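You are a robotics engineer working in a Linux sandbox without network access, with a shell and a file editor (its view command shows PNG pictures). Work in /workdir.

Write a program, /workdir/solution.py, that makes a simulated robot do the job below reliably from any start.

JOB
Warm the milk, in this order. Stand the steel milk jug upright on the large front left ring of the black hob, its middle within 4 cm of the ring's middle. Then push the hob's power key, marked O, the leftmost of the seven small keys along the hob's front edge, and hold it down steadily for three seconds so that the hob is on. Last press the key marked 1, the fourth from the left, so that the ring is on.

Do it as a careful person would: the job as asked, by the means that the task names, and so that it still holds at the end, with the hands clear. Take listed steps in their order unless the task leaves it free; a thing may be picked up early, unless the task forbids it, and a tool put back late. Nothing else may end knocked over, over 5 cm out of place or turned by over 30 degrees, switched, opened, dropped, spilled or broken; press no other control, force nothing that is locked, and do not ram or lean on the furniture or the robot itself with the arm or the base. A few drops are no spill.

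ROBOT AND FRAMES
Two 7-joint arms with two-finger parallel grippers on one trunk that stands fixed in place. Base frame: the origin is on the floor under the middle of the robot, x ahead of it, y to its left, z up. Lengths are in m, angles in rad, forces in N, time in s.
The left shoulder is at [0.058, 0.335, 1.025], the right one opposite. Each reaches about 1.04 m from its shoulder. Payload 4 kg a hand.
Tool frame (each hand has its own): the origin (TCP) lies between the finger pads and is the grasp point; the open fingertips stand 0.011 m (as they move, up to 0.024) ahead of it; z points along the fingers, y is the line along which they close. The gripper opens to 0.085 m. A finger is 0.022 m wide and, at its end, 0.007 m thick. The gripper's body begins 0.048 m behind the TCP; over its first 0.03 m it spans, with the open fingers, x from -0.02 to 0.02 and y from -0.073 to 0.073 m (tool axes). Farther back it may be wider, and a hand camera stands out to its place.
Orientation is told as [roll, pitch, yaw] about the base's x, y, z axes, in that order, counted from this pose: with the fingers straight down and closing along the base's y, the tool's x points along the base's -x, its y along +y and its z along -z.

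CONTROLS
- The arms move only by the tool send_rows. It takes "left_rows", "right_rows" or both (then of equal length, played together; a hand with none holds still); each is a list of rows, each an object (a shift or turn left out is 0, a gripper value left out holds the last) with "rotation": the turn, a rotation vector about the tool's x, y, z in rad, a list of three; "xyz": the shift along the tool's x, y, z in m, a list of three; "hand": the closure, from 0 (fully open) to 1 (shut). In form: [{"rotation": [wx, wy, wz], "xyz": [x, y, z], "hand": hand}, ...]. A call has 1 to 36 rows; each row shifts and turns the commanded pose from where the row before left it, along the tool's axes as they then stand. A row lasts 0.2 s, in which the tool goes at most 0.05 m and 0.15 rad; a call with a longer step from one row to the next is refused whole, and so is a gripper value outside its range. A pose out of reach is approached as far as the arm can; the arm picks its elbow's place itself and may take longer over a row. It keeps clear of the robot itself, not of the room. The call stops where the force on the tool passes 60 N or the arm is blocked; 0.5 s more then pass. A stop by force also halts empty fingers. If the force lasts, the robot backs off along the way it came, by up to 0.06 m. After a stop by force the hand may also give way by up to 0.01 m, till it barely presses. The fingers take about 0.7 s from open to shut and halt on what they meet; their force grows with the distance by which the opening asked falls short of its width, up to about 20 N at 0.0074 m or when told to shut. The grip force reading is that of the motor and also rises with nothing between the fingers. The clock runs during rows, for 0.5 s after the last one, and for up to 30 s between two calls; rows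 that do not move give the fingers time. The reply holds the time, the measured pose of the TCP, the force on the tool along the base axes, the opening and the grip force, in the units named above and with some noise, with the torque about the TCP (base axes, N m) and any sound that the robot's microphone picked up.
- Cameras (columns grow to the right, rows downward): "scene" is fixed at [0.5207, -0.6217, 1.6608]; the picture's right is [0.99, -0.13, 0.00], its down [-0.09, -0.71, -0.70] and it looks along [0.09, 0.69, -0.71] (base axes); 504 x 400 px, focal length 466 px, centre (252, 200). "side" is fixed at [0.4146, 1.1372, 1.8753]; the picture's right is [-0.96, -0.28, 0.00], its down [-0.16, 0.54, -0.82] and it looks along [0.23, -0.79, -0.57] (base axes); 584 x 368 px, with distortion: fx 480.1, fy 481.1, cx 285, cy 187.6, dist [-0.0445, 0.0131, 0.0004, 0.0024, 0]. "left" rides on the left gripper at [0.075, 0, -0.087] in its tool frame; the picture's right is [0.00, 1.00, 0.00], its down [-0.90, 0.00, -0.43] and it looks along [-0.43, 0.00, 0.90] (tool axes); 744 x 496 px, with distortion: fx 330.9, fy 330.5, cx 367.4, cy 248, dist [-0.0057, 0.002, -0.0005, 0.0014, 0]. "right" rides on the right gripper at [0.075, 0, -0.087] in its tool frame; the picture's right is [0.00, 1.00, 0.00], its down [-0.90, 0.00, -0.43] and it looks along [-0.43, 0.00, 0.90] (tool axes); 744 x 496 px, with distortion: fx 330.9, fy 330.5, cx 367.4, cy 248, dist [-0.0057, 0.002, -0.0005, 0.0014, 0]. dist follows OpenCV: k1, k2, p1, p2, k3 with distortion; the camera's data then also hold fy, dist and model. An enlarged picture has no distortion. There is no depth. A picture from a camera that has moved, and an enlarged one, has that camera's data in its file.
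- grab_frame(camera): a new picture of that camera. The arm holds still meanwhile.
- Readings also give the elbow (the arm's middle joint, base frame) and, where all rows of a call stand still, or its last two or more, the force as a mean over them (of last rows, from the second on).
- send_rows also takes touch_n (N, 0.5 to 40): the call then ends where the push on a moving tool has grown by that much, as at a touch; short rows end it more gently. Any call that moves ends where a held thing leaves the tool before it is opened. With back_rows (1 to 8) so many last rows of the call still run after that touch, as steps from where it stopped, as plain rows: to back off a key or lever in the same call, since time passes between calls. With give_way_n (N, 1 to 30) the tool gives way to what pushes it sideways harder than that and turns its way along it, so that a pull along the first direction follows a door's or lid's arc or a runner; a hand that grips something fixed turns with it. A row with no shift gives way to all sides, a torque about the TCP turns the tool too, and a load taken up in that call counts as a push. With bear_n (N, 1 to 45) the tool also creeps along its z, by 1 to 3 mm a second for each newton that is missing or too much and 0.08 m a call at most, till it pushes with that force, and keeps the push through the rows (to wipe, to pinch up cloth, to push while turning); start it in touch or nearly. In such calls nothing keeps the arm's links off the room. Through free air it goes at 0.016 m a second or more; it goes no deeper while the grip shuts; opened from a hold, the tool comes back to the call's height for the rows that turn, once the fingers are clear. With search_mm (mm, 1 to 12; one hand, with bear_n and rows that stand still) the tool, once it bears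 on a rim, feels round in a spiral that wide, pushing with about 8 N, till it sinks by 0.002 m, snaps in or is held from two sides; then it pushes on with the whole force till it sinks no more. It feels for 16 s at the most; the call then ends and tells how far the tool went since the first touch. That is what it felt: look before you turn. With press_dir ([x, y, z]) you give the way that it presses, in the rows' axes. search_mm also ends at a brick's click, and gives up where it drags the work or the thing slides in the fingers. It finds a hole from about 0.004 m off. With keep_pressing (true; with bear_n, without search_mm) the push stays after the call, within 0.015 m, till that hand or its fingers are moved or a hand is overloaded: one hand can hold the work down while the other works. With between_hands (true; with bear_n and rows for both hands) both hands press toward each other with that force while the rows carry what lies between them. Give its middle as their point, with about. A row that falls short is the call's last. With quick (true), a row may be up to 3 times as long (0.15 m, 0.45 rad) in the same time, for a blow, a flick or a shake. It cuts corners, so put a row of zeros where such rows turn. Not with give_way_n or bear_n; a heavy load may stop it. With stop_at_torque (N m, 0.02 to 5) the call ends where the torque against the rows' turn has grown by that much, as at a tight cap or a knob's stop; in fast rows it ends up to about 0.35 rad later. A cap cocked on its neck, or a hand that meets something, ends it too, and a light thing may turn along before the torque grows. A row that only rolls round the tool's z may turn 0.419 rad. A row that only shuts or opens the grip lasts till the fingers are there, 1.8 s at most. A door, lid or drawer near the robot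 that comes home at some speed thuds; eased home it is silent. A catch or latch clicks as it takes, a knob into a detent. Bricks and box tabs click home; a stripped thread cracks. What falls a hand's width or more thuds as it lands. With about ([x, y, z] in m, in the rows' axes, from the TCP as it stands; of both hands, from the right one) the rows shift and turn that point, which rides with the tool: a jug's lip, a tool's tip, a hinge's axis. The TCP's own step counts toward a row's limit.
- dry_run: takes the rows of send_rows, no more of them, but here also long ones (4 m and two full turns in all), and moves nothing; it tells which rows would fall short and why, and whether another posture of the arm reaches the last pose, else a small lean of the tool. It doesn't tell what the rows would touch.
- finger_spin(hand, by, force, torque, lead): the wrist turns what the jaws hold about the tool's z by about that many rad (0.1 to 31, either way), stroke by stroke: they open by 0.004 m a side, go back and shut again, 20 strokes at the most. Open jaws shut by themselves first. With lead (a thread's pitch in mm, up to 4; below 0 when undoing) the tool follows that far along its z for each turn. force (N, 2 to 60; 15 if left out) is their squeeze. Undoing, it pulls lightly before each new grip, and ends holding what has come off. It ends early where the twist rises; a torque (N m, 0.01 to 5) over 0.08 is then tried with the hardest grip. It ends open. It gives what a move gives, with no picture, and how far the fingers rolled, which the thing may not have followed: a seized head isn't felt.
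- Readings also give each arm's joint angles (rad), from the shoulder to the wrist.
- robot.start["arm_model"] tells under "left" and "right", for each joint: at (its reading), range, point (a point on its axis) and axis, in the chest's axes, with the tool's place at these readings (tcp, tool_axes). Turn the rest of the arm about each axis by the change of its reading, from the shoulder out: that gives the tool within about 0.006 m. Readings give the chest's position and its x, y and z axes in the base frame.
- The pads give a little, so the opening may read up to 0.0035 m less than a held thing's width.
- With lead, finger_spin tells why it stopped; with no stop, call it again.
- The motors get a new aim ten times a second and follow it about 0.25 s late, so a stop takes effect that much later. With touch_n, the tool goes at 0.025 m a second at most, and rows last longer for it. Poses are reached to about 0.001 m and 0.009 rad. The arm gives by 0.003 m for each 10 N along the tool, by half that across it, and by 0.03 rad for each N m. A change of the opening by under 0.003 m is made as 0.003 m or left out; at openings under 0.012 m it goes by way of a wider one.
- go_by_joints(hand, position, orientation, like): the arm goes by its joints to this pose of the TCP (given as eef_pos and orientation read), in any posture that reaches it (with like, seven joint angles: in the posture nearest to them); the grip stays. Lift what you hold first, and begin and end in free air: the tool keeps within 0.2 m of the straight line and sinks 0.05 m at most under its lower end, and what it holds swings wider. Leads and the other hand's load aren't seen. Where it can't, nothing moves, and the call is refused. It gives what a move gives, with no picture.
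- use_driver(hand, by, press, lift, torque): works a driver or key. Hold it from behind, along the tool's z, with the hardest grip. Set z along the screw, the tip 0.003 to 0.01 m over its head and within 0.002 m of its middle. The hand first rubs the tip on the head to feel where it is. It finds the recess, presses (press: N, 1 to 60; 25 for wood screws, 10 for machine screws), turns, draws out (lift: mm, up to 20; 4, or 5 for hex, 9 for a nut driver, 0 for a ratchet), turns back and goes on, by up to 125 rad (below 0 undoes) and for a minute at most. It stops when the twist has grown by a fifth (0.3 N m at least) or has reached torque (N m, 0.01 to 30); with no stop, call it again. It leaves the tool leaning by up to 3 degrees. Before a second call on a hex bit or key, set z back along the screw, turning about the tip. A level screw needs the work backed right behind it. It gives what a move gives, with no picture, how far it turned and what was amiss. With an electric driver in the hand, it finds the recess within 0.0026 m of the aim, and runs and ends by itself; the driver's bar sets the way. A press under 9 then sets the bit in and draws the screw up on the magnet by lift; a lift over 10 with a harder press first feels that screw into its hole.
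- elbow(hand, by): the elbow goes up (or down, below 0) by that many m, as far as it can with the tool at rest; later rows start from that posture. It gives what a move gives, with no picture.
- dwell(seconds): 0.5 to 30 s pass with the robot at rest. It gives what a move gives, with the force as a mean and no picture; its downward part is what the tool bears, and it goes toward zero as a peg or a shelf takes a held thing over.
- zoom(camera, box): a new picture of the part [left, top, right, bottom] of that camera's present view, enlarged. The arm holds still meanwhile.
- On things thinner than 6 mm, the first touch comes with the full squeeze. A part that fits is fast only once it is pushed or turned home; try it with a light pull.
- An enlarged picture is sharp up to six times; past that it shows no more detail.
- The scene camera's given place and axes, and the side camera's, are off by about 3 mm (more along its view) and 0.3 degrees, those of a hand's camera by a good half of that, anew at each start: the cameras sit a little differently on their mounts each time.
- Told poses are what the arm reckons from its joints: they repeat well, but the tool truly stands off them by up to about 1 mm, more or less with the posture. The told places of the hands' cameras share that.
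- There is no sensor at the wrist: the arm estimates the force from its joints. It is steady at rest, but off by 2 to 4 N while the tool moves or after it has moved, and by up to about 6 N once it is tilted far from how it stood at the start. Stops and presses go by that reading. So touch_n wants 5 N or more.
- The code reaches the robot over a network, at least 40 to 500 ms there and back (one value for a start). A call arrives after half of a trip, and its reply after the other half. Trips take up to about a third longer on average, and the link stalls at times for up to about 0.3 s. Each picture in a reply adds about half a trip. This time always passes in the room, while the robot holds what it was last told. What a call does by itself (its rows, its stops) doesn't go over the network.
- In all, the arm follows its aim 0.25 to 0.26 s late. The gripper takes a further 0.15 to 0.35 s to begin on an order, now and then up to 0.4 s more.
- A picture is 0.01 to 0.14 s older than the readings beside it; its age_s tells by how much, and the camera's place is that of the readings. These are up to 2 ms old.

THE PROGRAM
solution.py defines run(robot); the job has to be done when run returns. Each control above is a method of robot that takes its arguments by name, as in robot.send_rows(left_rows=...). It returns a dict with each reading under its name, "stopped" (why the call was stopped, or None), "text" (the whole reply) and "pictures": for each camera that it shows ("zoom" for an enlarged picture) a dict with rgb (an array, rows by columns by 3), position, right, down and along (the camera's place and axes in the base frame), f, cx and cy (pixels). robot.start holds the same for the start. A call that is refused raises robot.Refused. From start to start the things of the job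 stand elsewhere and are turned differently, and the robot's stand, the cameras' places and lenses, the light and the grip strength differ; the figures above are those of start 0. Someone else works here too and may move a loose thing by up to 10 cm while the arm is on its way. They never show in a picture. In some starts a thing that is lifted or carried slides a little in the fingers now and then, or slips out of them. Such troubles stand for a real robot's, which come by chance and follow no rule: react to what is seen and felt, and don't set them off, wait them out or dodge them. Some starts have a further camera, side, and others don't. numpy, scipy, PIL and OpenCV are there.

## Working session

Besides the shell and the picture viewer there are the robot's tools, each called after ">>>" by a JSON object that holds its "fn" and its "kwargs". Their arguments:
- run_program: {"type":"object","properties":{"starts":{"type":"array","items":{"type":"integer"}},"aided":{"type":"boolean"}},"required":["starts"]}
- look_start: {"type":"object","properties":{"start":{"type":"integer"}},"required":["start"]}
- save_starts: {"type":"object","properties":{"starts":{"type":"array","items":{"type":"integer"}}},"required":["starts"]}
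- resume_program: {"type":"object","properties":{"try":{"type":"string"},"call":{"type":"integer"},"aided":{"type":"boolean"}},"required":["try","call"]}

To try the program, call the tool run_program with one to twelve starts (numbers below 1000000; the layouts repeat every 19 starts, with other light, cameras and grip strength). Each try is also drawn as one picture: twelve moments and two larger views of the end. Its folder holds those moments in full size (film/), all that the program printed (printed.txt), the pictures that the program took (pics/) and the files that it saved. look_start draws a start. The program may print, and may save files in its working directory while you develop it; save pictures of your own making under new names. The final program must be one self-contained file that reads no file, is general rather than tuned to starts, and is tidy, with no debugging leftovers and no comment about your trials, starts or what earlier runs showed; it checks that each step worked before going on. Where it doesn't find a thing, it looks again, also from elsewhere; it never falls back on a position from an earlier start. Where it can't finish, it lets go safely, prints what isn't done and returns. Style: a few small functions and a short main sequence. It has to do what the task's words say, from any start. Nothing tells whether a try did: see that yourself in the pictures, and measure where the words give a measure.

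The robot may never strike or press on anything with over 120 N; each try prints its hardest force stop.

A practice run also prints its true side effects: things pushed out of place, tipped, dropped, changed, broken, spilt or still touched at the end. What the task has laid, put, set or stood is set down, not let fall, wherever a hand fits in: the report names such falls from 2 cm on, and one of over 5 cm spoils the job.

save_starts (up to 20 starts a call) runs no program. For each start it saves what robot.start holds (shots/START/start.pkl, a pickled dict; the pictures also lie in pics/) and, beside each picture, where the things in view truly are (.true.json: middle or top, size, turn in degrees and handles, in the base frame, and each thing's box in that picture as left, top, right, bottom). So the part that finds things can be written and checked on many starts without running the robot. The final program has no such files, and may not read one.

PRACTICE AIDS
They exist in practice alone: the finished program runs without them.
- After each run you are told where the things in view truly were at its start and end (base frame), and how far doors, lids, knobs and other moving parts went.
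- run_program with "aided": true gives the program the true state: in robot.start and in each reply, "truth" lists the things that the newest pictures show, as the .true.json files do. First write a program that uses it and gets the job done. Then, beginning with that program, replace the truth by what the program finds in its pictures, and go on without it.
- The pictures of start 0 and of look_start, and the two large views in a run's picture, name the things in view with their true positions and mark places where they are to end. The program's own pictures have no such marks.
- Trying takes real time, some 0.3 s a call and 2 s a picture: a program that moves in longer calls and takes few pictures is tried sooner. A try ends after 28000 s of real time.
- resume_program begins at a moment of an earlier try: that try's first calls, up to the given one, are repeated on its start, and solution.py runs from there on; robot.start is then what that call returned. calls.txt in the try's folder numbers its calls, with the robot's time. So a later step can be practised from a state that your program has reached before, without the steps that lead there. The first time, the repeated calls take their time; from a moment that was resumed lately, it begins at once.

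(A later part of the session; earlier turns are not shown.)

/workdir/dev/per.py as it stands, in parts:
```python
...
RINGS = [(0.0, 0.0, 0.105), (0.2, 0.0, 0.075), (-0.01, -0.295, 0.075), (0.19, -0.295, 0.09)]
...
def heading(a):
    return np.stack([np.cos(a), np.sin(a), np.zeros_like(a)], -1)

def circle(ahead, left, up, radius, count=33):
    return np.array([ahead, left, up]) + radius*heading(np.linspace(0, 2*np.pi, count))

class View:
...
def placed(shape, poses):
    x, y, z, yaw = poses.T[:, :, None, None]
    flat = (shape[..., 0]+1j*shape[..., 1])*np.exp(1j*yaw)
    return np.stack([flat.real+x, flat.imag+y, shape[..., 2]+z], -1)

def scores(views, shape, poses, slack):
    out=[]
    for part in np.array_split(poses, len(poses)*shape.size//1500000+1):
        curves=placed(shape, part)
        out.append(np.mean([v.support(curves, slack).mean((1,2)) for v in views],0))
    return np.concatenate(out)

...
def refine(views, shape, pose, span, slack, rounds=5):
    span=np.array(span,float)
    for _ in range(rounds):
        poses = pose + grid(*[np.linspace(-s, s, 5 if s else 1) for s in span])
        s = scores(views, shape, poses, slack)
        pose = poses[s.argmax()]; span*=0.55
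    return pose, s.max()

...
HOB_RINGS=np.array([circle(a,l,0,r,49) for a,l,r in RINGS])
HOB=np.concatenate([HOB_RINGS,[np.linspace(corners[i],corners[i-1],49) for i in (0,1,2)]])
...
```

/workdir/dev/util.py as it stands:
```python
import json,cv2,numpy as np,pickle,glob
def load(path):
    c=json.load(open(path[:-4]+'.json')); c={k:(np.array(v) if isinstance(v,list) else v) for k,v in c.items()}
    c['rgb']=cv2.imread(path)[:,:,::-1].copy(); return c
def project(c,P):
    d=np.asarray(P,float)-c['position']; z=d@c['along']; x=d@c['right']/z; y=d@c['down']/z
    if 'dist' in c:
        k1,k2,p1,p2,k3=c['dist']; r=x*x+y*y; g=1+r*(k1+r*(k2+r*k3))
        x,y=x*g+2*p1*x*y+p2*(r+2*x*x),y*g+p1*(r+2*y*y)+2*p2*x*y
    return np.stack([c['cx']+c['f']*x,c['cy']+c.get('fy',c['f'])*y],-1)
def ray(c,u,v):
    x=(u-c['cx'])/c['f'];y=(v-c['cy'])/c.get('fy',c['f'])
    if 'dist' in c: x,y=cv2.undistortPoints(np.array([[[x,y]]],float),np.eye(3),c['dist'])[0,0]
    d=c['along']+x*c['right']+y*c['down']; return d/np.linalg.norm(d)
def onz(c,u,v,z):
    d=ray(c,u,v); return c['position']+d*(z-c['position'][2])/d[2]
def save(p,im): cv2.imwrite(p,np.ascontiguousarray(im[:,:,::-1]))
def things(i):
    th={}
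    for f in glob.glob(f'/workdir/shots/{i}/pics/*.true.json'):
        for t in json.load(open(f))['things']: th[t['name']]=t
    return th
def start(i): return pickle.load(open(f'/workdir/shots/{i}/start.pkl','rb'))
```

>>> {"fn": "run_program", "kwargs": {"starts": [3,9,11,14], "aided": true}}

```text
start 3: the program ran to its end; ended at 87 s after 57 calls; force stops 0; side effects: none; picture: runs/006_start3/film.png
truly, at the start (base frame, m): milk jug middle [0.814, 0.358, 0.924], turned 20.0 degrees; hob front left ring top [0.84, -0.019, 0.886], turned -90.0 degrees; hob power key middle [0.679, -0.036, 0.886], slid to -0.0 (shut 0.0, open 0.002); hob one zone key middle [0.679, -0.176, 0.886], slid to -0.0 (shut 0.0, open 0.002); hob two zone key middle [0.679, -0.216, 0.886], slid to -0.0 (shut 0.0, open 0.002); hob three zone key middle [0.679, -0.256, 0.886], slid to -0.0 (shut 0.0, open 0.002); hob plus key middle [0.679, -0.116, 0.886], slid to -0.0 (shut 0.0, open 0.002); hob four zone key middle [0.679, -0.296, 0.886], slid to -0.0 (shut 0.0, open 0.002); hob minus key middle [0.679, -0.076, 0.886], slid to -0.0 (shut 0.0, open 0.002); oven temperature dial middle [0.572, -0.336, 0.776], turned to -0.0 degrees (shut 0.0, open 260.0); oven mode dial middle [0.572, 0.004, 0.776], turned to -0.0 degrees (shut 0.0, open 270.0)
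truly, at the end (base frame, m): milk jug middle [0.85, -0.01, 0.93], turned -54.0 degrees; hob front left ring top [0.84, -0.019, 0.886], turned -90.0 degrees; hob power key middle [0.679, -0.036, 0.886], slid to -0.0 (shut 0.0, open 0.002); hob one zone key middle [0.679, -0.176, 0.886], slid to -0.0 (shut 0.0, open 0.002); hob four zone key middle [0.679, -0.296, 0.886], slid to -0.0 (shut 0.0, open 0.002); dishwasher tablet middle [0.7, 0.286, 0.891], turned 175.0 degrees; hob three zone key middle [0.679, -0.256, 0.886], slid to -0.0 (shut 0.0, open 0.002); dishwasher tablet middle [0.7, 0.24, 0.891], turned 179.0 degrees; hob two zone key middle [0.679, -0.216, 0.886], slid to -0.0 (shut 0.0, open 0.002); tablet dish middle [0.7, 0.24, 0.887], turned 180.0 degrees; dishwasher tablet middle [0.7, 0.194, 0.891], turned -177.0 degrees; oven temperature dial middle [0.572, -0.336, 0.776], turned to -0.0 degrees (shut 0.0, open 260.0); dishwasher program dial middle [0.598, 0.447, 0.761], turned to 0.0 degrees (shut 0.0, open 240.0); hob plus key middle [0.679, -0.116, 0.886], slid to -0.0 (shut 0.0, open 0.002); hob minus key middle [0.679, -0.076, 0.886], slid to -0.0 (shut 0.0, open 0.002)
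truly, parts that move: hob power key slides from 0 (shut) to 2 (open) mm: -0 at the start, -0 to 1.4 on the way, -0 at the end; hob one zone key slides from 0 (shut) to 2 (open) mm: -0 at the start, -0 to 1.4 on the way, -0 at the end; hob two zone key slides from 0 (shut) to 2 (open) mm: -0 at the start, -0 to -0 on the way, -0 at the end; hob three zone key slides from 0 (shut) to 2 (open) mm: -0 at the start, -0 to -0 on the way, -0 at the end; hob plus key slides from 0 (shut) to 2 (open) mm: -0 at the start, -0 to -0 on the way, -0 at the end; hob four zone key slides from 0 (shut) to 2 (open) mm: -0 at the start, -0 to -0 on the way, -0 at the end; hob minus key slides from 0 (shut) to 2 (open) mm: -0 at the start, -0 to -0 on the way, -0 at the end; oven temperature dial turns from 0 (shut) to 260 (open) degrees: -0 at the start, -0 to -0 on the way, -0 at the end
   left joints t 7.7 [0.5258, 0.3916, 1.1651] [-0.178, -0.138, -0.024, 1.892, -0.049, 0.602, 0.056] [0.002, 0.325, 1.4419] None
   right joints t 15.4 [0.5242, -0.3918, 1.1651] [-0.304, -0.14, -0.133, 1.892, -0.084, 0.604, 0.091] [0.0022, -0.3169, 1.441] None
plan left [49. 55. 48.] 0.06 room 0.0087 [0.626 0.609]
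plan left [49. 55. 48.] 0.06 room 0.0087 [0.626 0.609]
   OFF 0.0112 0.004
@@ down 0.886 0 [-1.0, 0.7, -0.2] [-0.0001 -0.0002 -0.0128]
@@ key True [-7.3, -5.0, 13.4] [ 0.0005 -0.001  -0.0007]
@@ held [-7.33, -4.84, 13.48] [ 0.0006 -0.001  -0.0007] []
   OFF 0.0137 0.013
@@ key True [-5.9, -3.6, 13.3] [ 0.0005  0.0002 -0.0007]
   OFF 0.0089 0.008

start 9: the program ran to its end; ended at 103 s after 58 calls; force stops 0; side effects: none; picture: runs/006_start9/film.png
truly, at the start (base frame, m): milk jug middle [0.885, -0.366, 0.924], turned -23.0 degrees; hob front left ring top [0.616, -0.642, 0.886], turned -135.0 degrees; hob power key middle [0.49, -0.541, 0.886], slid to -0.0 (shut 0.0, open 0.002); hob one zone key middle [0.391, -0.64, 0.886], slid to -0.0 (shut 0.0, open 0.002); hob minus key middle [0.462, -0.569, 0.886], slid to -0.0 (shut 0.0, open 0.002); hob plus key middle [0.433, -0.598, 0.886], slid to -0.0 (shut 0.0, open 0.002); oven mode dial middle [0.442, -0.437, 0.776], turned to -0.0 degrees (shut 0.0, open 270.0); hob two zone key middle [0.363, -0.668, 0.886], slid to -0.0 (shut 0.0, open 0.002); dishwasher tablet middle [0.668, -0.393, 0.891], turned 138.0 degrees; hob three zone key middle [0.334, -0.697, 0.886], slid to -0.0 (shut 0.0, open 0.002); dishwasher tablet middle [0.7, -0.361, 0.891], turned 134.0 degrees; tablet dish middle [0.7, -0.361, 0.887], turned 135.0 degrees; hob four zone key middle [0.306, -0.725, 0.886], slid to -0.0 (shut 0.0, open 0.002); dishwasher tablet middle [0.733, -0.328, 0.891], turned 130.0 degrees
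truly, at the end (base frame, m): milk jug middle [0.628, -0.634, 0.93], turned -58.0 degrees; hob front left ring top [0.616, -0.642, 0.886], turned -135.0 degrees; hob power key middle [0.49, -0.541, 0.886], slid to -0.0 (shut 0.0, open 0.002); hob one zone key middle [0.391, -0.64, 0.886], slid to -0.0 (shut 0.0, open 0.002); dishwasher tablet middle [0.668, -0.393, 0.891], turned 138.0 degrees; dishwasher tablet middle [0.7, -0.361, 0.891], turned 134.0 degrees; tablet dish middle [0.7, -0.361, 0.887], turned 135.0 degrees; hob minus key middle [0.462, -0.569, 0.886], slid to -0.0 (shut 0.0, open 0.002); dishwasher tablet middle [0.733, -0.328, 0.891], turned 130.0 degrees; hob plus key middle [0.433, -0.598, 0.886], slid to -0.0 (shut 0.0, open 0.002); oven mode dial middle [0.442, -0.437, 0.776], turned to -0.0 degrees (shut 0.0, open 270.0); dishwasher start button middle [0.604, -0.325, 0.755], slid to -0.0 (shut 0.0, open 0.002); hob two zone key middle [0.363, -0.668, 0.886], slid to -0.0 (shut 0.0, open 0.002)
truly, parts that move: hob power key slides from 0 (shut) to 2 (open) mm: -0 at the start, -0 to 1.4 on the way, -0 at the end; hob one zone key slides from 0 (shut) to 2 (open) mm: -0 at the start, -0 to 1.4 on the way, -0 at the end; hob minus key slides from 0 (shut) to 2 (open) mm: -0 at the start, -0 to -0 on the way, -0 at the end; hob plus key slides from 0 (shut) to 2 (open) mm: -0 at the start, -0 to -0 on the way, -0 at the end; oven mode dial turns from 0 (shut) to 270 (open) degrees: -0 at the start, -0 to -0 on the way, -0 at the end; hob two zone key slides from 0 (shut) to 2 (open) mm: -0 at the start, -0 to -0 on the way, -0 at the end; hob three zone key slides from 0 (shut) to 2 (open) mm: -0 at the start, -0 to -0 on the way, -0 at the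 end; hob four zone key slides from 0 (shut) to 2 (open) mm: -0 at the start, -0 to -0 on the way, -0 at the end
   left joints t 7.5 [0.5302, 0.3903, 1.1649] [-0.223, -0.126, -0.07, 1.88, -0.058, 0.606, 0.07] [0.007, 0.323, 1.442] None
   right joints t 15.9 [0.5316, -0.388, 1.1648] [-0.168, -0.126, -0.03, 1.885, -0.033, 0.595, 0.037] [0.0069, -0.3271, 1.4422] None
plan right [ 5. 55.  8.] 0.06 room 0.0087 [0.571 0.389]
plan right [ 5. 55.  8.] 0.06 room 0.0087 [0.571 0.389]
   OFF 0.0101 0.008
@@ down 0.886 1 [-0.3, 2.5, -4.4] [ 0.0006 -0.0002 -0.0139]
@@ key True [-5.3, 1.4, 14.9] [-0.0002  0.0002 -0.0004]
@@ held [-5.29, 1.43, 14.59] [-0.0002  0.0002 -0.0004] []
   OFF 0.0078 0.01
@@ key True [-2.2, 3.9, 14.2] [ 0.0005 -0.0009 -0.0003]
   OFF 0.008 0.007

start 11: the program ran to its end; ended at 135 s after 96 calls; force stops 0; side effects: none; picture: runs/006_start11/film.png
truly, at the start (base frame, m): milk jug middle [0.848, -0.3, 0.924], turned 140.0 degrees; hob front left ring top [0.616, -0.642, 0.886], turned -135.0 degrees; hob power key middle [0.49, -0.541, 0.886], slid to -0.0 (shut 0.0, open 0.002); hob one zone key middle [0.391, -0.64, 0.886], slid to -0.0 (shut 0.0, open 0.002); hob minus key middle [0.462, -0.569, 0.886], slid to -0.0 (shut 0.0, open 0.002); hob plus key middle [0.433, -0.598, 0.886], slid to -0.0 (shut 0.0, open 0.002)
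truly, at the end (base frame, m): milk jug middle [0.602, -0.639, 0.93], turned 80.0 degrees; hob front left ring top [0.616, -0.642, 0.886], turned -135.0 degrees; hob power key middle [0.49, -0.541, 0.886], slid to -0.0 (shut 0.0, open 0.002); hob one zone key middle [0.391, -0.64, 0.886], slid to -0.0 (shut 0.0, open 0.002); dishwasher tablet middle [0.668, -0.393, 0.891], turned 138.0 degrees; dishwasher tablet middle [0.7, -0.361, 0.891], turned 134.0 degrees; tablet dish middle [0.7, -0.361, 0.887], turned 135.0 degrees; hob minus key middle [0.462, -0.569, 0.886], slid to -0.0 (shut 0.0, open 0.002); dishwasher tablet middle [0.733, -0.328, 0.891], turned 130.0 degrees; hob plus key middle [0.433, -0.598, 0.886], slid to -0.0 (shut 0.0, open 0.002); oven mode dial middle [0.442, -0.437, 0.776], turned to -0.0 degrees (shut 0.0, open 270.0); hob two zone key middle [0.363, -0.668, 0.886], slid to -0.0 (shut 0.0, open 0.002)
truly, parts that move: hob power key slides from 0 (shut) to 2 (open) mm: -0 at the start, -0 to 1.3 on the way, -0 at the end; hob one zone key slides from 0 (shut) to 2 (open) mm: -0 at the start, -0 to 1.4 on the way, -0 at the end; hob minus key slides from 0 (shut) to 2 (open) mm: -0 at the start, -0 to -0 on the way, -0 at the end; hob plus key slides from 0 (shut) to 2 (open) mm: -0 at the start, -0 to -0 on the way, -0 at the end; oven mode dial turns from 0 (shut) to 270 (open) degrees: -0 at the start, -0 to -0 on the way, -0 at the end; dishwasher start button slides from 0 (shut) to 2 (open) mm: -0 at the start, -0 to -0 on the way, -0 at the end; hob two zone key slides from 0 (shut) to 2 (open) mm: -0 at the start, -0 to -0 on the way, -0 at the end; dishwasher program dial turns from 0 (shut) to 240 (open) degrees: 0 at the start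, 0 to 0 on the way, 0 at the end
   left joints t 7.8 [0.5299, 0.3901, 1.1652] [-0.213, -0.126, -0.063, 1.881, -0.045, 0.604, 0.056] [0.0069, 0.3241, 1.4419] None
   right joints t 16.2 [0.5216, -0.3876, 1.1644] [-0.25, -0.148, -0.096, 1.902, -0.063, 0.6, 0.063] [-0.0021, -0.3199, 1.441] None
plan right [27. 35. 24.] 0.06 room 0.0094 [0.666 0.494]
plan right [27. 35. 24.] 0.06 room 0.0094 [0.666 0.494]
@@ slide 3 39.5 [  7.   1. -20.] 0 -0.0048
   OFF 0.0244 0.006
@@ down 0.88 0 [-3.6, 1.9, 0.8] [-0.0003  0.001   0.0003]
plan right [ 6. 40. 16.] 0.064 room 0.0103 [0.57 0.47]
plan right [ 6. 40. 16.] 0.064 room 0.0103 [0.57 0.47]
@@ slide 3 66.2 [ 1. -0. -8.] 0 -0.0015
   OFF 0.0173 0.005
@@ down 0.886 0 [-2.3, 0.2, -0.9] [ 0.0001 -0.0001 -0.0067]
plan right [-9. 40.  8.] 0.064 room 0.0102 [0.51 0.47]
plan right [-9. 40.  8.] 0.064 room 0.0102 [0.51 0.47]
   OFF 0.0102 0.003
@@ down 0.886 0 [-3.5, 1.8, -0.3] [ 0.0007 -0.0006 -0.0138]
@@ key True [-7.5, 1.5, 14.3] [ 0.0002 -0.0003 -0.0007]
@@ held [-7.54, 1.5, 14.29] [ 0.0002 -0.0003 -0.0007] []
   OFF 0.007 0.004
@@ key True [-7.1, 3.7, 16.0] [ 0.0004 -0.0004 -0.0007]
   OFF 0.0065 0.006

start 14: the program ran to its end; ended at 95 s after 59 calls; force stops 0; side effects: none; picture: runs/006_start14/film.png
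truly, at the start (base frame, m): milk jug middle [0.888, 0.186, 0.924], turned 93.0 degrees; hob front left ring top [0.84, -0.019, 0.886], turned -90.0 degrees; hob power key middle [0.679, -0.036, 0.886], slid to -0.0 (shut 0.0, open 0.002); hob one zone key middle [0.679, -0.176, 0.886], slid to -0.0 (shut 0.0, open 0.002); dishwasher tablet middle [0.7, 0.194, 0.891], turned -177.0 degrees; dishwasher tablet middle [0.7, 0.24, 0.891], turned 179.0 degrees; tablet dish middle [0.7, 0.24, 0.887], turned 180.0 degrees; dishwasher tablet middle [0.7, 0.286, 0.891], turned 175.0 degrees; oven mode dial middle [0.572, 0.004, 0.776], turned to -0.0 degrees (shut 0.0, open 270.0); dishwasher start button middle [0.607, 0.197, 0.755], slid to -0.0 (shut 0.0, open 0.002); hob minus key middle [0.679, -0.076, 0.886], slid to -0.0 (shut 0.0, open 0.002); hob plus key middle [0.679, -0.116, 0.886], slid to -0.0 (shut 0.0, open 0.002)
truly, at the end (base frame, m): milk jug middle [0.826, -0.017, 0.93], turned 79.0 degrees; hob front left ring top [0.84, -0.019, 0.886], turned -90.0 degrees; hob power key middle [0.679, -0.036, 0.886], slid to -0.0 (shut 0.0, open 0.002); hob one zone key middle [0.679, -0.176, 0.886], slid to -0.0 (shut 0.0, open 0.002); hob four zone key middle [0.679, -0.296, 0.886], slid to -0.0 (shut 0.0, open 0.002); dishwasher tablet middle [0.7, 0.286, 0.891], turned 175.0 degrees; hob three zone key middle [0.679, -0.256, 0.886], slid to -0.0 (shut 0.0, open 0.002); dishwasher tablet middle [0.7, 0.24, 0.891], turned 179.0 degrees; hob two zone key middle [0.679, -0.216, 0.886], slid to -0.0 (shut 0.0, open 0.002); tablet dish middle [0.7, 0.24, 0.887], turned 180.0 degrees; dishwasher tablet middle [0.7, 0.194, 0.891], turned -177.0 degrees; oven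 temperature dial middle [0.572, -0.336, 0.776], turned to -0.0 degrees (shut 0.0, open 260.0); hob plus key middle [0.679, -0.116, 0.886], slid to -0.0 (shut 0.0, open 0.002); hob minus key middle [0.679, -0.076, 0.886], slid to -0.0 (shut 0.0, open 0.002)
truly, parts that move: hob power key slides from 0 (shut) to 2 (open) mm: -0 at the start, -0 to 1.4 on the way, -0 at the end; hob one zone key slides from 0 (shut) to 2 (open) mm: -0 at the start, -0 to 1.3 on the way, -0 at the end; oven mode dial turns from 0 (shut) to 270 (open) degrees: -0 at the start, -0 to -0 on the way, -0 at the end; dishwasher start button slides from 0 (shut) to 2 (open) mm: -0 at the start, -0 to -0 on the way, -0 at the end; hob minus key slides from 0 (shut) to 2 (open) mm: -0 at the start, -0 to -0 on the way, -0 at the end; hob plus key slides from 0 (shut) to 2 (open) mm: -0 at the start, -0 to -0 on the way, -0 at the end; dishwasher program dial turns from 0 (shut) to 240 (open) degrees: 0 at the start, 0 to 0 on the way, 0 at the end; dishwasher power button slides from 0 (shut) to 2 (open) mm: -0 at the start, -0 to -0 on the way, -0 at the end
   left joints t 8.0 [0.5261, 0.3915, 1.165] [-0.293, -0.136, -0.124, 1.894, -0.086, 0.597, 0.098] [0.003, 0.318, 1.442] None
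   right joints t 16.3 [0.5302, -0.3907, 1.1649] [-0.229, -0.126, -0.077, 1.88, -0.051, 0.604, 0.058] [0.0071, -0.323, 1.4419] None
plan left [-10.  40.   0.] 0.064 room 0.0102 [0.674 0.677]
plan left [-10.  40.   0.] 0.064 room 0.0102 [0.674 0.677]
   OFF 0.0105 0.003
@@ down 0.886 0 [-2.2, -2.7, 0.4] [-0.0001  0.0003 -0.0135]
@@ key True [-2.1, -2.9, 10.9] [ 0.0002  0.     -0.0002]
@@ held [-2.97, -3.49, 13.25] [ 0.0001  0.     -0.0002] []
   OFF 0.0101 0.007
@@ key True [-3.7, -2.7, 11.8] [ 0.0007  0.0002 -0.0001]
   OFF 0.0089 0.008
```

```bash
cd /workdir/dev && cat >> util.py <<'E'
def log(run):
    L=pickle.load(open(f'/workdir/runs/{run}/log.pkl','rb'))
    for e in L:
        e['view']['rgb']=cv2.imdecode(e['view']['rgb'],1)
        T=e['truth']; j=T['milk jug']; ha=np.radians(j['yaw']+90); J=np.array(j['centre'])-0.0145*np.array([np.cos(ha),np.sin(ha),0]); J[2]=j['foot_top_z'][0]
        e['J']=J; e['ha']=ha; e['ring']=np.array(T['hob front left ring']['top']); e['yaw']=np.radians(T['hob front left ring']['yaw']+90)
    return L
E
cat > t4.py <<'E'
from util import *
from per import *
import per
np.set_printoptions(suppress=True,linewidth=200)
for run in ['006_start3','006_start9','006_start11','006_start14']:
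    L=log(run)
    for e in L:
        if e['label'] not in('hob',): continue
        v=View(e['view']); p0=np.r_[e['ring'],e['yaw']]
        out=[]
        for k,(a,l,r) in enumerate(RINGS):
            best=max(((*refine([v],circle(a,l,0,rr,97)[None],p0,(0.006,0.006,0,0),0.001,6),rr) for rr in r+np.arange(-0.003,0.0031,0.0005)),key=lambda x:x[1])
            d=best[0][:3]-p0[:3]; out.append(np.round(np.array([d@heading(e['yaw']),d@heading(e['yaw']+np.pi/2),best[2]-r])*1000,1))
        for k in (4,5,6):
            ds=np.arange(-0.012,0.012,0.0005); n=heading(e['yaw']+(0 if k==5 else np.pi/2))
            s=scores([v],HOB[k:k+1],p0+np.c_[ds[:,None]*n,ds*0],0.0005); out.append(round(ds[s.argmax()]*1000,1))
        print(run,*out)
    for e in L:
        if e['label'] not in('survey','overview','hob','keys','overkey','check'): continue
        v=View(e['view']); p0=np.r_[e['ring'],e['yaw']]; out=[]
        for sh,span in ((HOB_RINGS,(0.008,0.008,0.008,0.02)),(HOB_RINGS,(0.008,0.008,0,0.02)),(HOB,(0.008,0.008,0,0.02))):
            p,s=refine([v],sh,p0+[0.002,0.002,0,0],span,0.001,7)
            key=np.array([[[-0.161,-0.0875,0]]]); d=(placed(key,p[None])-placed(key,p0[None])).ravel()
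            out+=[(d*1000).round(1),round(np.degrees(p[3]-p0[3]),1),round(s,2),'|']
        print('   ',e['label'],e['side'],*out)
E
python t4.py
```

```text
006_start3 [-1.5 -0.2 -1.5] [-3.4 -2.7 -1.5] [-0.7 -1.  -3. ] [-1.5 -1.6 -3. ] -2.5 1.5 1.5
    survey left [-6.   2.6 -2.7] -1.3 0.43 | [-8.7  5.7  0. ] -1.4 0.43 | [-7.5  3.5  0. ] -0.8 0.42 |
    survey right [ 5.4  2.8 -5.3] -0.8 0.94 | [ 1.8 -1.4  0. ] -0.8 0.93 | [ 1.6 -1.3  0. ] -0.6 0.8 |
    overview left [-4.9 -1.1 -1.3] -0.4 0.43 | [-6.1  0.5  0. ] -0.4 0.43 | [-2.8  1.8  0. ] -0.2 0.42 |
    check left [0.2 3.1 0.1] -1.4 0.88 | [0.7 2.  0. ] -1.1 0.87 | [ 0.3 -0.2  0. ] -0.2 0.85 |
    hob right [ 1.1  1.2 -2. ] -0.0 0.89 | [ 0.2 -0.2  0. ] 0.1 0.89 | [ 1.2 -0.4  0. ] -0.1 0.85 |
    keys right [ 1.1 -2.9 -3.9] 0.1 0.25 | [-0.5 -2.   0. ] -0.6 0.23 | [-0.7 -3.6  0. ] -0.3 0.24 |
    overkey right [ 0.4 -1.5 -2.2] 0.1 0.12 | [ 0.6 -3.5  0. ] 0.5 0.12 | [ 2.3 -5.   0. ] 0.3 0.18 |
    overkey right [-0.3 -0.5 -0.9] -0.5 0.16 | [-0.6 -1.2  0. ] -0.3 0.16 | [ 1.4 -1.4  0. ] -0.4 0.16 |
006_start9 [ 0.2 -5.1 -1. ] [-4.2 -3.8  1. ] [-1.5  0.4  0.5] [-4.3  0.3  0.5] -7.0 2.0 3.5
    survey left [-13.1  -7.9 -17.5] -2.5 0.0 | [-13.1  -7.9   0. ] -2.5 0.0 | [-13.1  -7.9   0. ] -2.5 0.0 |
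    survey right [ 2.9  2.5 -3. ] -1.0 0.51 | [1.  3.3 0. ] -0.7 0.5 | [-0.1  1.8  0. ] -0.3 0.46 |
    overview right [-0.4 13.2  5. ] -0.6 0.21 | [-0.4  6.9  0. ] -0.4 0.21 | [-2.5  4.8  0. ] 0.1 0.22 |
    check right [ 2.5 -2.  -5.9] -0.7 0.97 | [0.2 0.6 0. ] -0.2 0.95 | [-1.1 -1.4  0. ] -0.0 0.71 |
    hob right [ 0.  -4.  -3.9] 0.2 0.92 | [-1.8  0.2  0. ] -0.2 0.9 | [-2.5 -2.2  0. ] -0.1 0.73 |
    keys right [ 1.4 -1.3 -5.4] -0.4 0.26 | [ 0.2 -0.   0. ] -0.7 0.22 | [1.7 0.3 0. ] -0.9 0.2 |
    overkey right [-1.2 -1.3 -6.3] 0.2 0.12 | [-0.3 -0.2  0. ] -0.7 0.12 | [-4.  -6.5  0. ] 0.6 0.15 |
    overkey right [ 0.3 -1.9 -6.9] -0.3 0.18 | [-2.3 -0.6  0. ] 0.3 0.16 | [-0.7 -1.2  0. ] -0.1 0.13 |
006_start11 [0.5 0.5 1. ] [-4.  -1.   1.5] [-1.9  1.7  1. ] [-4.   1.6  1. ] -3.0 1.0 4.5
    survey left [-13.1  -7.9 -17.5] -2.5 0.0 | [-13.1  -7.9   0. ] -2.5 0.0 | [-13.1  -7.9   0. ] -2.5 0.0 |
    survey right [ 3.2 -0.9 -4.8] -0.5 0.51 | [1.2 1.5 0. ] -0.2 0.5 | [-0.7 -0.1  0. ] 0.2 0.46 |
    overview right [  2.3  -3.7 -12.6] -0.6 0.1 | [-5.7  1.3  0. ] 1.1 0.1 | [-2.7  6.   0. ] 0.0 0.17 |
    overview right [ 3.4  3.7 -3.3] -1.0 0.43 | [0.4 3.9 0. ] -0.4 0.43 | [-0.   2.2  0. ] -0.1 0.41 |
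    overview right [-2.1  0.4 -6.7] 0.3 0.67 | [-1.9  2.8  0. ] -0.1 0.65 | [-1.4  1.5  0. ] 0.1 0.53 |
    check right [ 2.1  0.9 -1.9] -0.3 0.96 | [1.1 2.1 0. ] -0.2 0.96 | [-0.1 -0.   0. ] 0.2 0.75 |
    hob right [0.4 2.9 0.2] -0.3 0.92 | [0.6 2.4 0. ] -0.2 0.92 | [-0.3  0.1  0. ] 0.1 0.81 |
    keys right [-0.2  0.9 -4.3] 0.2 0.25 | [0.4 2.3 0. ] -0.5 0.24 | [ 0.5 -0.8  0. ] -0.4 0.22 |
    overkey right [-0.5 -0.7 -8. ] 0.8 0.13 | [0.5 3.8 0. ] -1.0 0.12 | [-0.1 -3.6  0. ] 0.4 0.18 |
    overkey right [ 2.9  1.1 -4. ] -0.5 0.17 | [-0.2  1.4  0. ] 0.2 0.17 | [ 0.5 -0.9  0. ] 0.0 0.15 |
006_start14 [0.7 4.6 0. ] [-7.1  1.2 -2. ] [-1.   5.5  1. ] [-3.8  5.9  1. ] -0.5 3.0 9.0
    survey left [3.2 2.2 0. ] -0.3 0.42 | [3.3 2.2 0. ] -0.3 0.42 | [2.8 2.3 0. ] -0.3 0.38 |
    survey right [ 2.5  4.2 -5.2] -0.4 0.92 | [2.9 1.6 0. ] -0.1 0.91 | [2.7 3.8 0. ] -0.2 0.79 |
    overview left [0.7 0.7 2.4] 0.3 0.72 | [ 2.  -3.4  0. ] 0.5 0.71 | [ 2.4 -1.   0. ] 0.2 0.58 |
    check left [3.5 2.2 0.9] -0.6 0.87 | [4.3 1.6 0. ] -0.6 0.87 | [ 2.8 -0.3  0. ] 0.1 0.83 |
    hob right [ 0.5  5.5 -6.9] 0.1 0.91 | [-3.7  1.8  0. ] 0.4 0.89 | [0.3 6.5 0. ] -0.0 0.75 |
    keys right [ 0.8  2.6 -5.5] 0.2 0.26 | [0.  3.5 0. ] -0.5 0.24 | [2.4 3.9 0. ] -0.4 0.21 |
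    overkey right [ 3.  -2.4 -9.2] 2.0 0.13 | [1.5 0.5 0. ] 0.5 0.12 | [ 2.5 -2.6  0. ] 0.2 0.15 |
    overkey right [ 2.4  1.9 -7.4] 0.1 0.18 | [-1.3  1.   0. ] 0.5 0.16 | [1.6 2.5 0. ] -0.3 0.14 |
```

```bash
cd /workdir; ls; ls dev runs; cat dev/aided.py; echo ------; cat dev/e4.py
```

```text
dev
ov.py
ov2.py
pics
runs
shots
solution.py
start0
dev:
aided.py
base.py
e1.py
e2.py
e3.py
e4.py
f1.py
g1.py
m.py
per.py
showlog.py
t1.py
t2.py
t3.py
t4.py
util.py

runs:
002_start2
003_start2
004_start0
004_start9
005_start0
005_start19
006_start11
006_start14
006_start3
006_start9
import itertools, pickle
from collections import namedtuple
import cv2
import numpy as np
from scipy.spatial.transform import Rotation

UP = np.array([0.0, 0.0, 1.0])
FINGERS_DOWN = np.diag([-1.0, 1.0, -1.0])
WRIST_TO_TCP = 0.31
WRIST_REACH = 0.715
FINGERTIP_EDGE = np.array([-0.011, 0.0, 0.024])
GRIPPER_BOXES = np.array([[0.011, 0.036, 0.055, 0.014], [0.02, 0.03, 0.073, -0.028],
                          [0.02, 0.0, 0.073, -0.048], [0.04, 0.0, 0.073, -0.078]])
HOB_THICKNESS = 0.006
POWER_KEY, RING_KEY = (-0.161, -0.0175), (-0.161, -0.1575)
HANDLE = np.array([(0.036, 0.078), (0.043, 0.077), (0.05, 0.076), (0.057, 0.075), (0.061, 0.072), (0.063, 0.066),
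                   (0.063, 0.056), (0.0625, 0.046), (0.062, 0.036), (0.061, 0.028), (0.056, 0.022), (0.048, 0.022), (0.04, 0.022)])
Place = namedtuple('Place', 'point yaw')
Grasp = namedtuple('Grasp', 'arm azimuth tilt height')
LOG=[]

def heading(a): return np.array([np.cos(a), np.sin(a), 0.0])
def at(place, ahead, left, up=0.0):
    return place.point + ahead*heading(place.yaw) + left*heading(place.yaw+np.pi/2) + up*UP
def wrap(a): return (a+np.pi)%(2*np.pi)-np.pi
def tool_axes(azimuth, tilt):
    z = np.sin(tilt)*heading(azimuth) - np.cos(tilt)*UP
    y = heading(azimuth-np.pi/2)
    return np.column_stack([np.cross(y, z), y, z])

class Arm:
    def __init__(self, robot, side):
        self.robot, self.side, self.reply = robot, side, robot.start
        self.shoulder = np.add(robot.start['chest position'], robot.start['arm_model'][side]['point'][1])
    def read(self, name): return self.reply[f'{self.side}_{name}']
    def pose(self):
        return np.array(self.read('eef_pos')), Rotation.from_euler('xyz', self.read('orientation')).as_matrix() @ FINGERS_DOWN
    def bearing(self, point):
        return np.arctan2(point[1]-self.shoulder[1], point[0]-self.shoulder[0])
    def stretch(self, point, axes):
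        return np.linalg.norm(point - WRIST_TO_TCP*axes[:, 2] - self.shoulder)
    def send(self, rows, **options):
        self.reply = self.robot.send_rows(**{f'{self.side}_rows': rows}, **options)
        heard=[l for l in self.reply['text'].split('\n') if l.startswith('heard')]
        open('moves.txt','a').write(' '.join(map(str,('  ',self.side,'t',self.reply['t'],self.read('eef_pos'),'F',self.read('contact_force'),'w',self.read('grip_width'),self.read('joint angles'),self.read('elbow'),self.reply['stopped'],heard,'\n'))))
    def move(self, point, axes=None, speed=0.15, **options):
        start, start_axes = self.pose()
        turn = np.zeros(3) if axes is None else Rotation.from_matrix(start_axes.T @ axes).as_rotvec()
        count = int(np.ceil(max(np.linalg.norm(point-start)/(0.2*speed), np.linalg.norm(turn)/0.08)*1.2))+1
        ramp = np.minimum(np.minimum(np.arange(count), np.arange(count)[::-1])+1, 3)
        rows, now = [], start_axes
        for share in ramp/ramp.sum():
            rows.append({'xyz': (now.T @ (point-start)*share).tolist(), 'rotation': (turn*share).tolist()})
            now = now @ Rotation.from_rotvec(turn*share).as_matrix()
        for first in range(0, count, 36):
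            self.send(rows[first:first+36], **options)
            if self.reply['stopped']: break
        e=np.linalg.norm(self.pose()[0]-point); er=0 if axes is None else Rotation.from_matrix(self.pose()[1].T@axes).magnitude()
        if e>0.003 or er>0.02: print('   OFF',round(e,4),round(er,3))
    def travel(self, point, axes):
        swing = self.bearing(point - WRIST_TO_TCP*axes[:, 2])
        like = [float(-swing if self.side == 'left' else swing), 0.3, 0, 1.6, 0, 0.8, 0]
        self.reply = self.robot.go_by_joints(hand=self.side, position=point.tolist(), like=like,
            orientation=Rotation.from_matrix(axes @ FINGERS_DOWN).as_euler('xyz').tolist())
        print('  ',self.side,'joints t',self.reply['t'],self.read('eef_pos'),self.read('joint angles'),self.read('elbow'),self.reply['stopped'])
    def look(self,label):
        r=self.robot.grab_frame(camera=self.side)
        v=dict(r['pictures'][self.side]); v['rgb']=cv2.imencode('.png',v['rgb'])[1]
        t=r['truth']; t=t['things'] if isinstance(t,dict) else t
        T.update({x['name']:x for x in t})
        LOG.append(dict(label=label,side=self.side,view=v,truth=dict(T),pose=self.pose(),width=self.read('grip_width')))
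        pickle.dump(LOG,open('log.pkl','wb'))
T={}
def true_jug():
    j=T['milk jug']; ha=np.radians(j['yaw']+90); J=np.array(j['centre'])-0.0145*heading(ha); J[2]=j['foot_top_z'][0]

    return Place(J,ha)

def grasp_pose(foot, azimuth, tilt, height):
    axes = tool_axes(azimuth, tilt)
    return foot + height*UP - 0.003*axes[:, 2], axes

def room_for_hand(jug, point, axes, azimuth):
    parts = jug.point + HANDLE[:, :1]*heading(jug.yaw) + HANDLE[:, 1:]*UP
    parts = np.vstack([parts, jug.point - 0.0285*heading(azimuth) + 0.086*UP])
    x, y, z = ((parts-point) @ axes).T[..., None]
    half_x, inner, outer, front = GRIPPER_BOXES.T
    gaps = np.maximum([abs(x)-half_x, np.maximum(inner-abs(y), abs(y)-outer), z-front], 0)
    return np.linalg.norm(gaps, axis=0).min()-0.004

def plan_grasp(arms, jug, hob):
    best=None
    for arm, swing, tilt, height in itertools.product(arms, np.radians(np.arange(-60, 61, 4)), np.radians(np.arange(35, 76, 5)), (0.06, 0.064, 0.068, 0.072)):
        azimuth = arm.bearing(jug.point)+swing
        point, axes = grasp_pose(jug.point, azimuth, tilt, height)
        st=(arm.stretch(point, axes), arm.stretch(*grasp_pose(hob.point, arm.bearing(hob.point), tilt, height)))
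        if max(st) > WRIST_REACH or abs(wrap(azimuth-hob.yaw))>np.radians(80): continue
        room=room_for_hand(jug, point, axes, azimuth)
        merit = min(room, 0.01) - 0.004*swing**2 - 0.3*(height-0.06) - 0.008*abs(tilt-0.95) - 0.01*max(np.linalg.norm(jug.point-arm.shoulder)-0.8,0) - 0.05*max(max(st)-0.69,0)
        if best is None or merit>best[0]: best=(merit,Grasp(arm, azimuth, tilt, height),room,swing,st)
    print('plan',best[1].arm.side,np.degrees([best[1].azimuth,best[1].tilt,best[3]]).round(),best[1].height,'room',round(best[2],4),np.round(best[4],3))
    return best[1]

def survey_pose(arm, hob):
    left = (arm.shoulder-hob.point) @ heading(hob.yaw+np.pi/2)
    return at(hob, -0.24, np.clip(left, -0.2, 0.4), 0.28), tool_axes(hob.yaw, np.radians(38))

def run(robot):
    t=robot.start['truth']; t=t['things'] if isinstance(t,dict) else t
    T.update({x['name']:x for x in t})
    hob=Place(np.array(T['hob front left ring']['top']),np.radians(T['hob front left ring']['yaw']+90))
    arms=[Arm(robot,s) for s in ('left','right')]
    for arm in arms[::-1]: arm.travel(*survey_pose(arm,hob))
    for arm in arms: arm.look('survey')
    jug=true_jug()
    for back in (0.14,0.09,0.09,0.09):
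        g=plan_grasp(arms,jug,hob); arm=g.arm
        point,axes=grasp_pose(jug.point,*g[1:])
        arm.move(point-back*axes[:,2],axes); arm.look('hover')
        old,jug=jug,true_jug()
        if back<0.1 and np.linalg.norm(old.point-jug.point)<0.003: break
    arm.move(point-0.04*axes[:,2],axes,speed=0.06); arm.look('near'); true_jug()
    arm.move(point,axes,speed=0.04); arm.look('at'); true_jug()
    arm.send([{'hand':1}])
    arm.look('shut'); true_jug()
    arm.move(point+0.025*UP,axes,speed=0.04); arm.look('lifted'); true_jug()
    left=(jug.point-hob.point)@heading(hob.yaw+np.pi/2)
    az1=arm.bearing(hob.point)
    for foot,az in ((at(hob,-0.04,left-0.05,0.019),g.azimuth),(at(hob,-0.04,0.2,0.019),(g.azimuth+az1)/2),(at(hob,0,0,0.019),az1)):
        arm.move(*grasp_pose(foot,az,g.tilt,g.height),speed=0.08); arm.look('carry'); true_jug()
    point,axes=grasp_pose(hob.point,az1,g.tilt,g.height)
    arm.move(point-0.003*UP,axes,speed=0.012,touch_n=5)
    arm.send([{'hand':0}])
    arm.move(point-0.14*axes[:,2],axes,speed=0.08); arm.look('placed'); true_jug()
    arm.move(*survey_pose(arm,hob))
    arm=min(arms,key=lambda a:np.linalg.norm(a.shoulder-at(hob,*POWER_KEY)))
    axes=tool_axes(hob.yaw,np.radians(28))
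    arm.move(at(hob,-0.17,-0.09,0.12),axes); arm.look('keys')
    arm.send([{'hand':1}])
    for key,n in ((POWER_KEY,18),(RING_KEY,2)):
        point=at(hob,*key)-axes@FINGERTIP_EDGE
        arm.move(point+0.03*UP,axes); arm.look('overkey')
        arm.move(point+0.004*UP,axes,speed=0.05)
        arm.send([{}]*n,bear_n=12,press_dir=(axes.T@-UP).tolist())
        arm.move(point+0.04*UP,axes)
    arm.move(*survey_pose(arm,hob)); arm.look('end')
------

def rest_pose(arm):
    out=0.12*np.sign(arm.shoulder[1])
    return arm.shoulder+0.47*heading(out)+0.14*UP, tool_axes(out,np.radians(45))
def overview_pose(arm,target):
    az=arm.bearing(target)
    return target-0.19*heading(az)+0.24*UP, tool_axes(az,np.radians(45))
def local(hob,p):
    d=p-hob.point; return d@heading(hob.yaw), d@heading(hob.yaw+np.pi/2)

def attempt(arms,hob):
    jug=true_jug()
    g=plan_grasp(arms,jug,hob); arm=g.arm
    arm.move(*overview_pose(arm,jug.point)); arm.look('overview'); jug=true_jug()
    g=plan_grasp([arm],jug,hob)
    for back in (0.10,0.045):
        point,axes=grasp_pose(jug.point,*g[1:])
        arm.move(point-back*axes[:,2],axes,speed=0.15 if back>0.05 else 0.06); arm.look('hover')
        old,jug=jug,true_jug()
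        if np.linalg.norm(old.point-jug.point)>0.004:
            print('@@ MOVED',back,old,jug); arm.move(point-0.12*axes[:,2],axes); return arm,False
    arm.move(point,axes,speed=0.04); arm.look('at'); old,jug=jug,true_jug()
    if np.linalg.norm(old.point-jug.point)>0.002: print('@@ MOVED at',old,jug)
    arm.send([{'hand':1}]); w0=arm.read('grip_width')
    arm.look('shut'); true_jug()
    swing=wrap(g.azimuth-arm.bearing(jug.point))
    u,v=local(hob,jug.point); z=0.88+0.02
    via=at(hob,-0.025,max(v-0.04,0.1))
    pts=[jug.point*[1,1,0]+z*UP]
    for target in (via,hob.point):
        target=target*[1,1,0]+z*UP
        while np.linalg.norm(target-pts[-1])>1e-4:
            gap=local(hob,pts[-1])[1]-0.1475
            step=0.07 if gap<-0.005 else np.clip(gap-0.038+0.015,0.025,0.07)
            d=target-pts[-1]; pts.append(pts[-1]+d*min(1,step/np.linalg.norm(d)))
    ok=True
    for i,foot in enumerate(pts):
        az=arm.bearing(foot)+swing*(1-i/(len(pts)-1))
        last=(point,axes); point,axes=grasp_pose(foot,az,g.tilt,g.height)
        arm.move(point,axes,speed=0.07); arm.look('carry'); j=true_jug()
        if np.linalg.norm(j.point-foot)>0.004 or T['milk jug']['tilt']>2: print('@@ slide',i,arm.reply['t'],((j.point-foot)*1000).round(),T['milk jug']['tilt'],round(arm.read('grip_width')-w0,4))
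        if np.linalg.norm(j.point-foot)>0.008:
            ok=False; break
    arm.move(point-0.024*UP,axes,speed=0.015,touch_n=5); arm.look('down'); print('@@ down',true_jug().point[2],T['milk jug']['tilt'],arm.read('contact_force'),(arm.pose()[0]-point).round(4))
    arm.send([{'hand':0}])
    arm.move(arm.pose()[0]-0.11*axes[:,2],axes,speed=0.07); arm.look('placed'); true_jug()
    return arm,ok

def run(robot):
    t=robot.start['truth']; t=t['things'] if isinstance(t,dict) else t
    T.update({x['name']:x for x in t})
    hob=Place(np.array(T['hob front left ring']['top']),np.radians(T['hob front left ring']['yaw']+90))
    arms=[Arm(robot,s) for s in ('left','right')]
    for arm in arms: arm.travel(*rest_pose(arm))
    for arm in arms: arm.look('survey')
    use=arms
    for _ in range(6):
        arm,ok=attempt(use,hob); use=[arm]
        if ok: break
    arm.move(*overview_pose(arm,hob.point)); arm.look('check')
    presser=min(arms,key=lambda a:np.linalg.norm(a.shoulder-at(hob,*POWER_KEY)))
    if presser is not arm: arm.move(*rest_pose(arm))
    arm=presser
    arm.move(*overview_pose(arm,at(hob,-0.04,-0.12))); arm.look('hob')
    axes=tool_axes(hob.yaw,np.radians(28))
    arm.move(at(hob,-0.185,-0.09,0.08),tool_axes(hob.yaw,np.radians(35))); arm.look('keys')
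    arm.send([{'hand':1}])
    for key,hold in ((POWER_KEY,3),(RING_KEY,0)):
        point=at(hob,*key)-axes@FINGERTIP_EDGE
        arm.move(point+0.025*UP,axes); arm.look('overkey')
        arm.move(point+0.005*UP,axes,speed=0.05)
        arm.send([{}]*4,bear_n=14,press_dir=(axes.T@-UP).tolist(),keep_pressing=True); print('@@ key','click' in arm.reply['text'],arm.read('contact_force'),(arm.pose()[0]-point).round(4))
        if hold:
            arm.reply=robot.dwell(seconds=hold); print('@@ held',arm.read('mean force'),(arm.pose()[0]-point).round(4),[l for l in arm.reply['text'].split('\n') if l.startswith('heard')])
        arm.move(point+0.035*UP,axes)
    arm.move(*overview_pose(arm,at(hob,-0.04,-0.12))); arm.look('end')
    arm.move(*rest_pose(arm))
```

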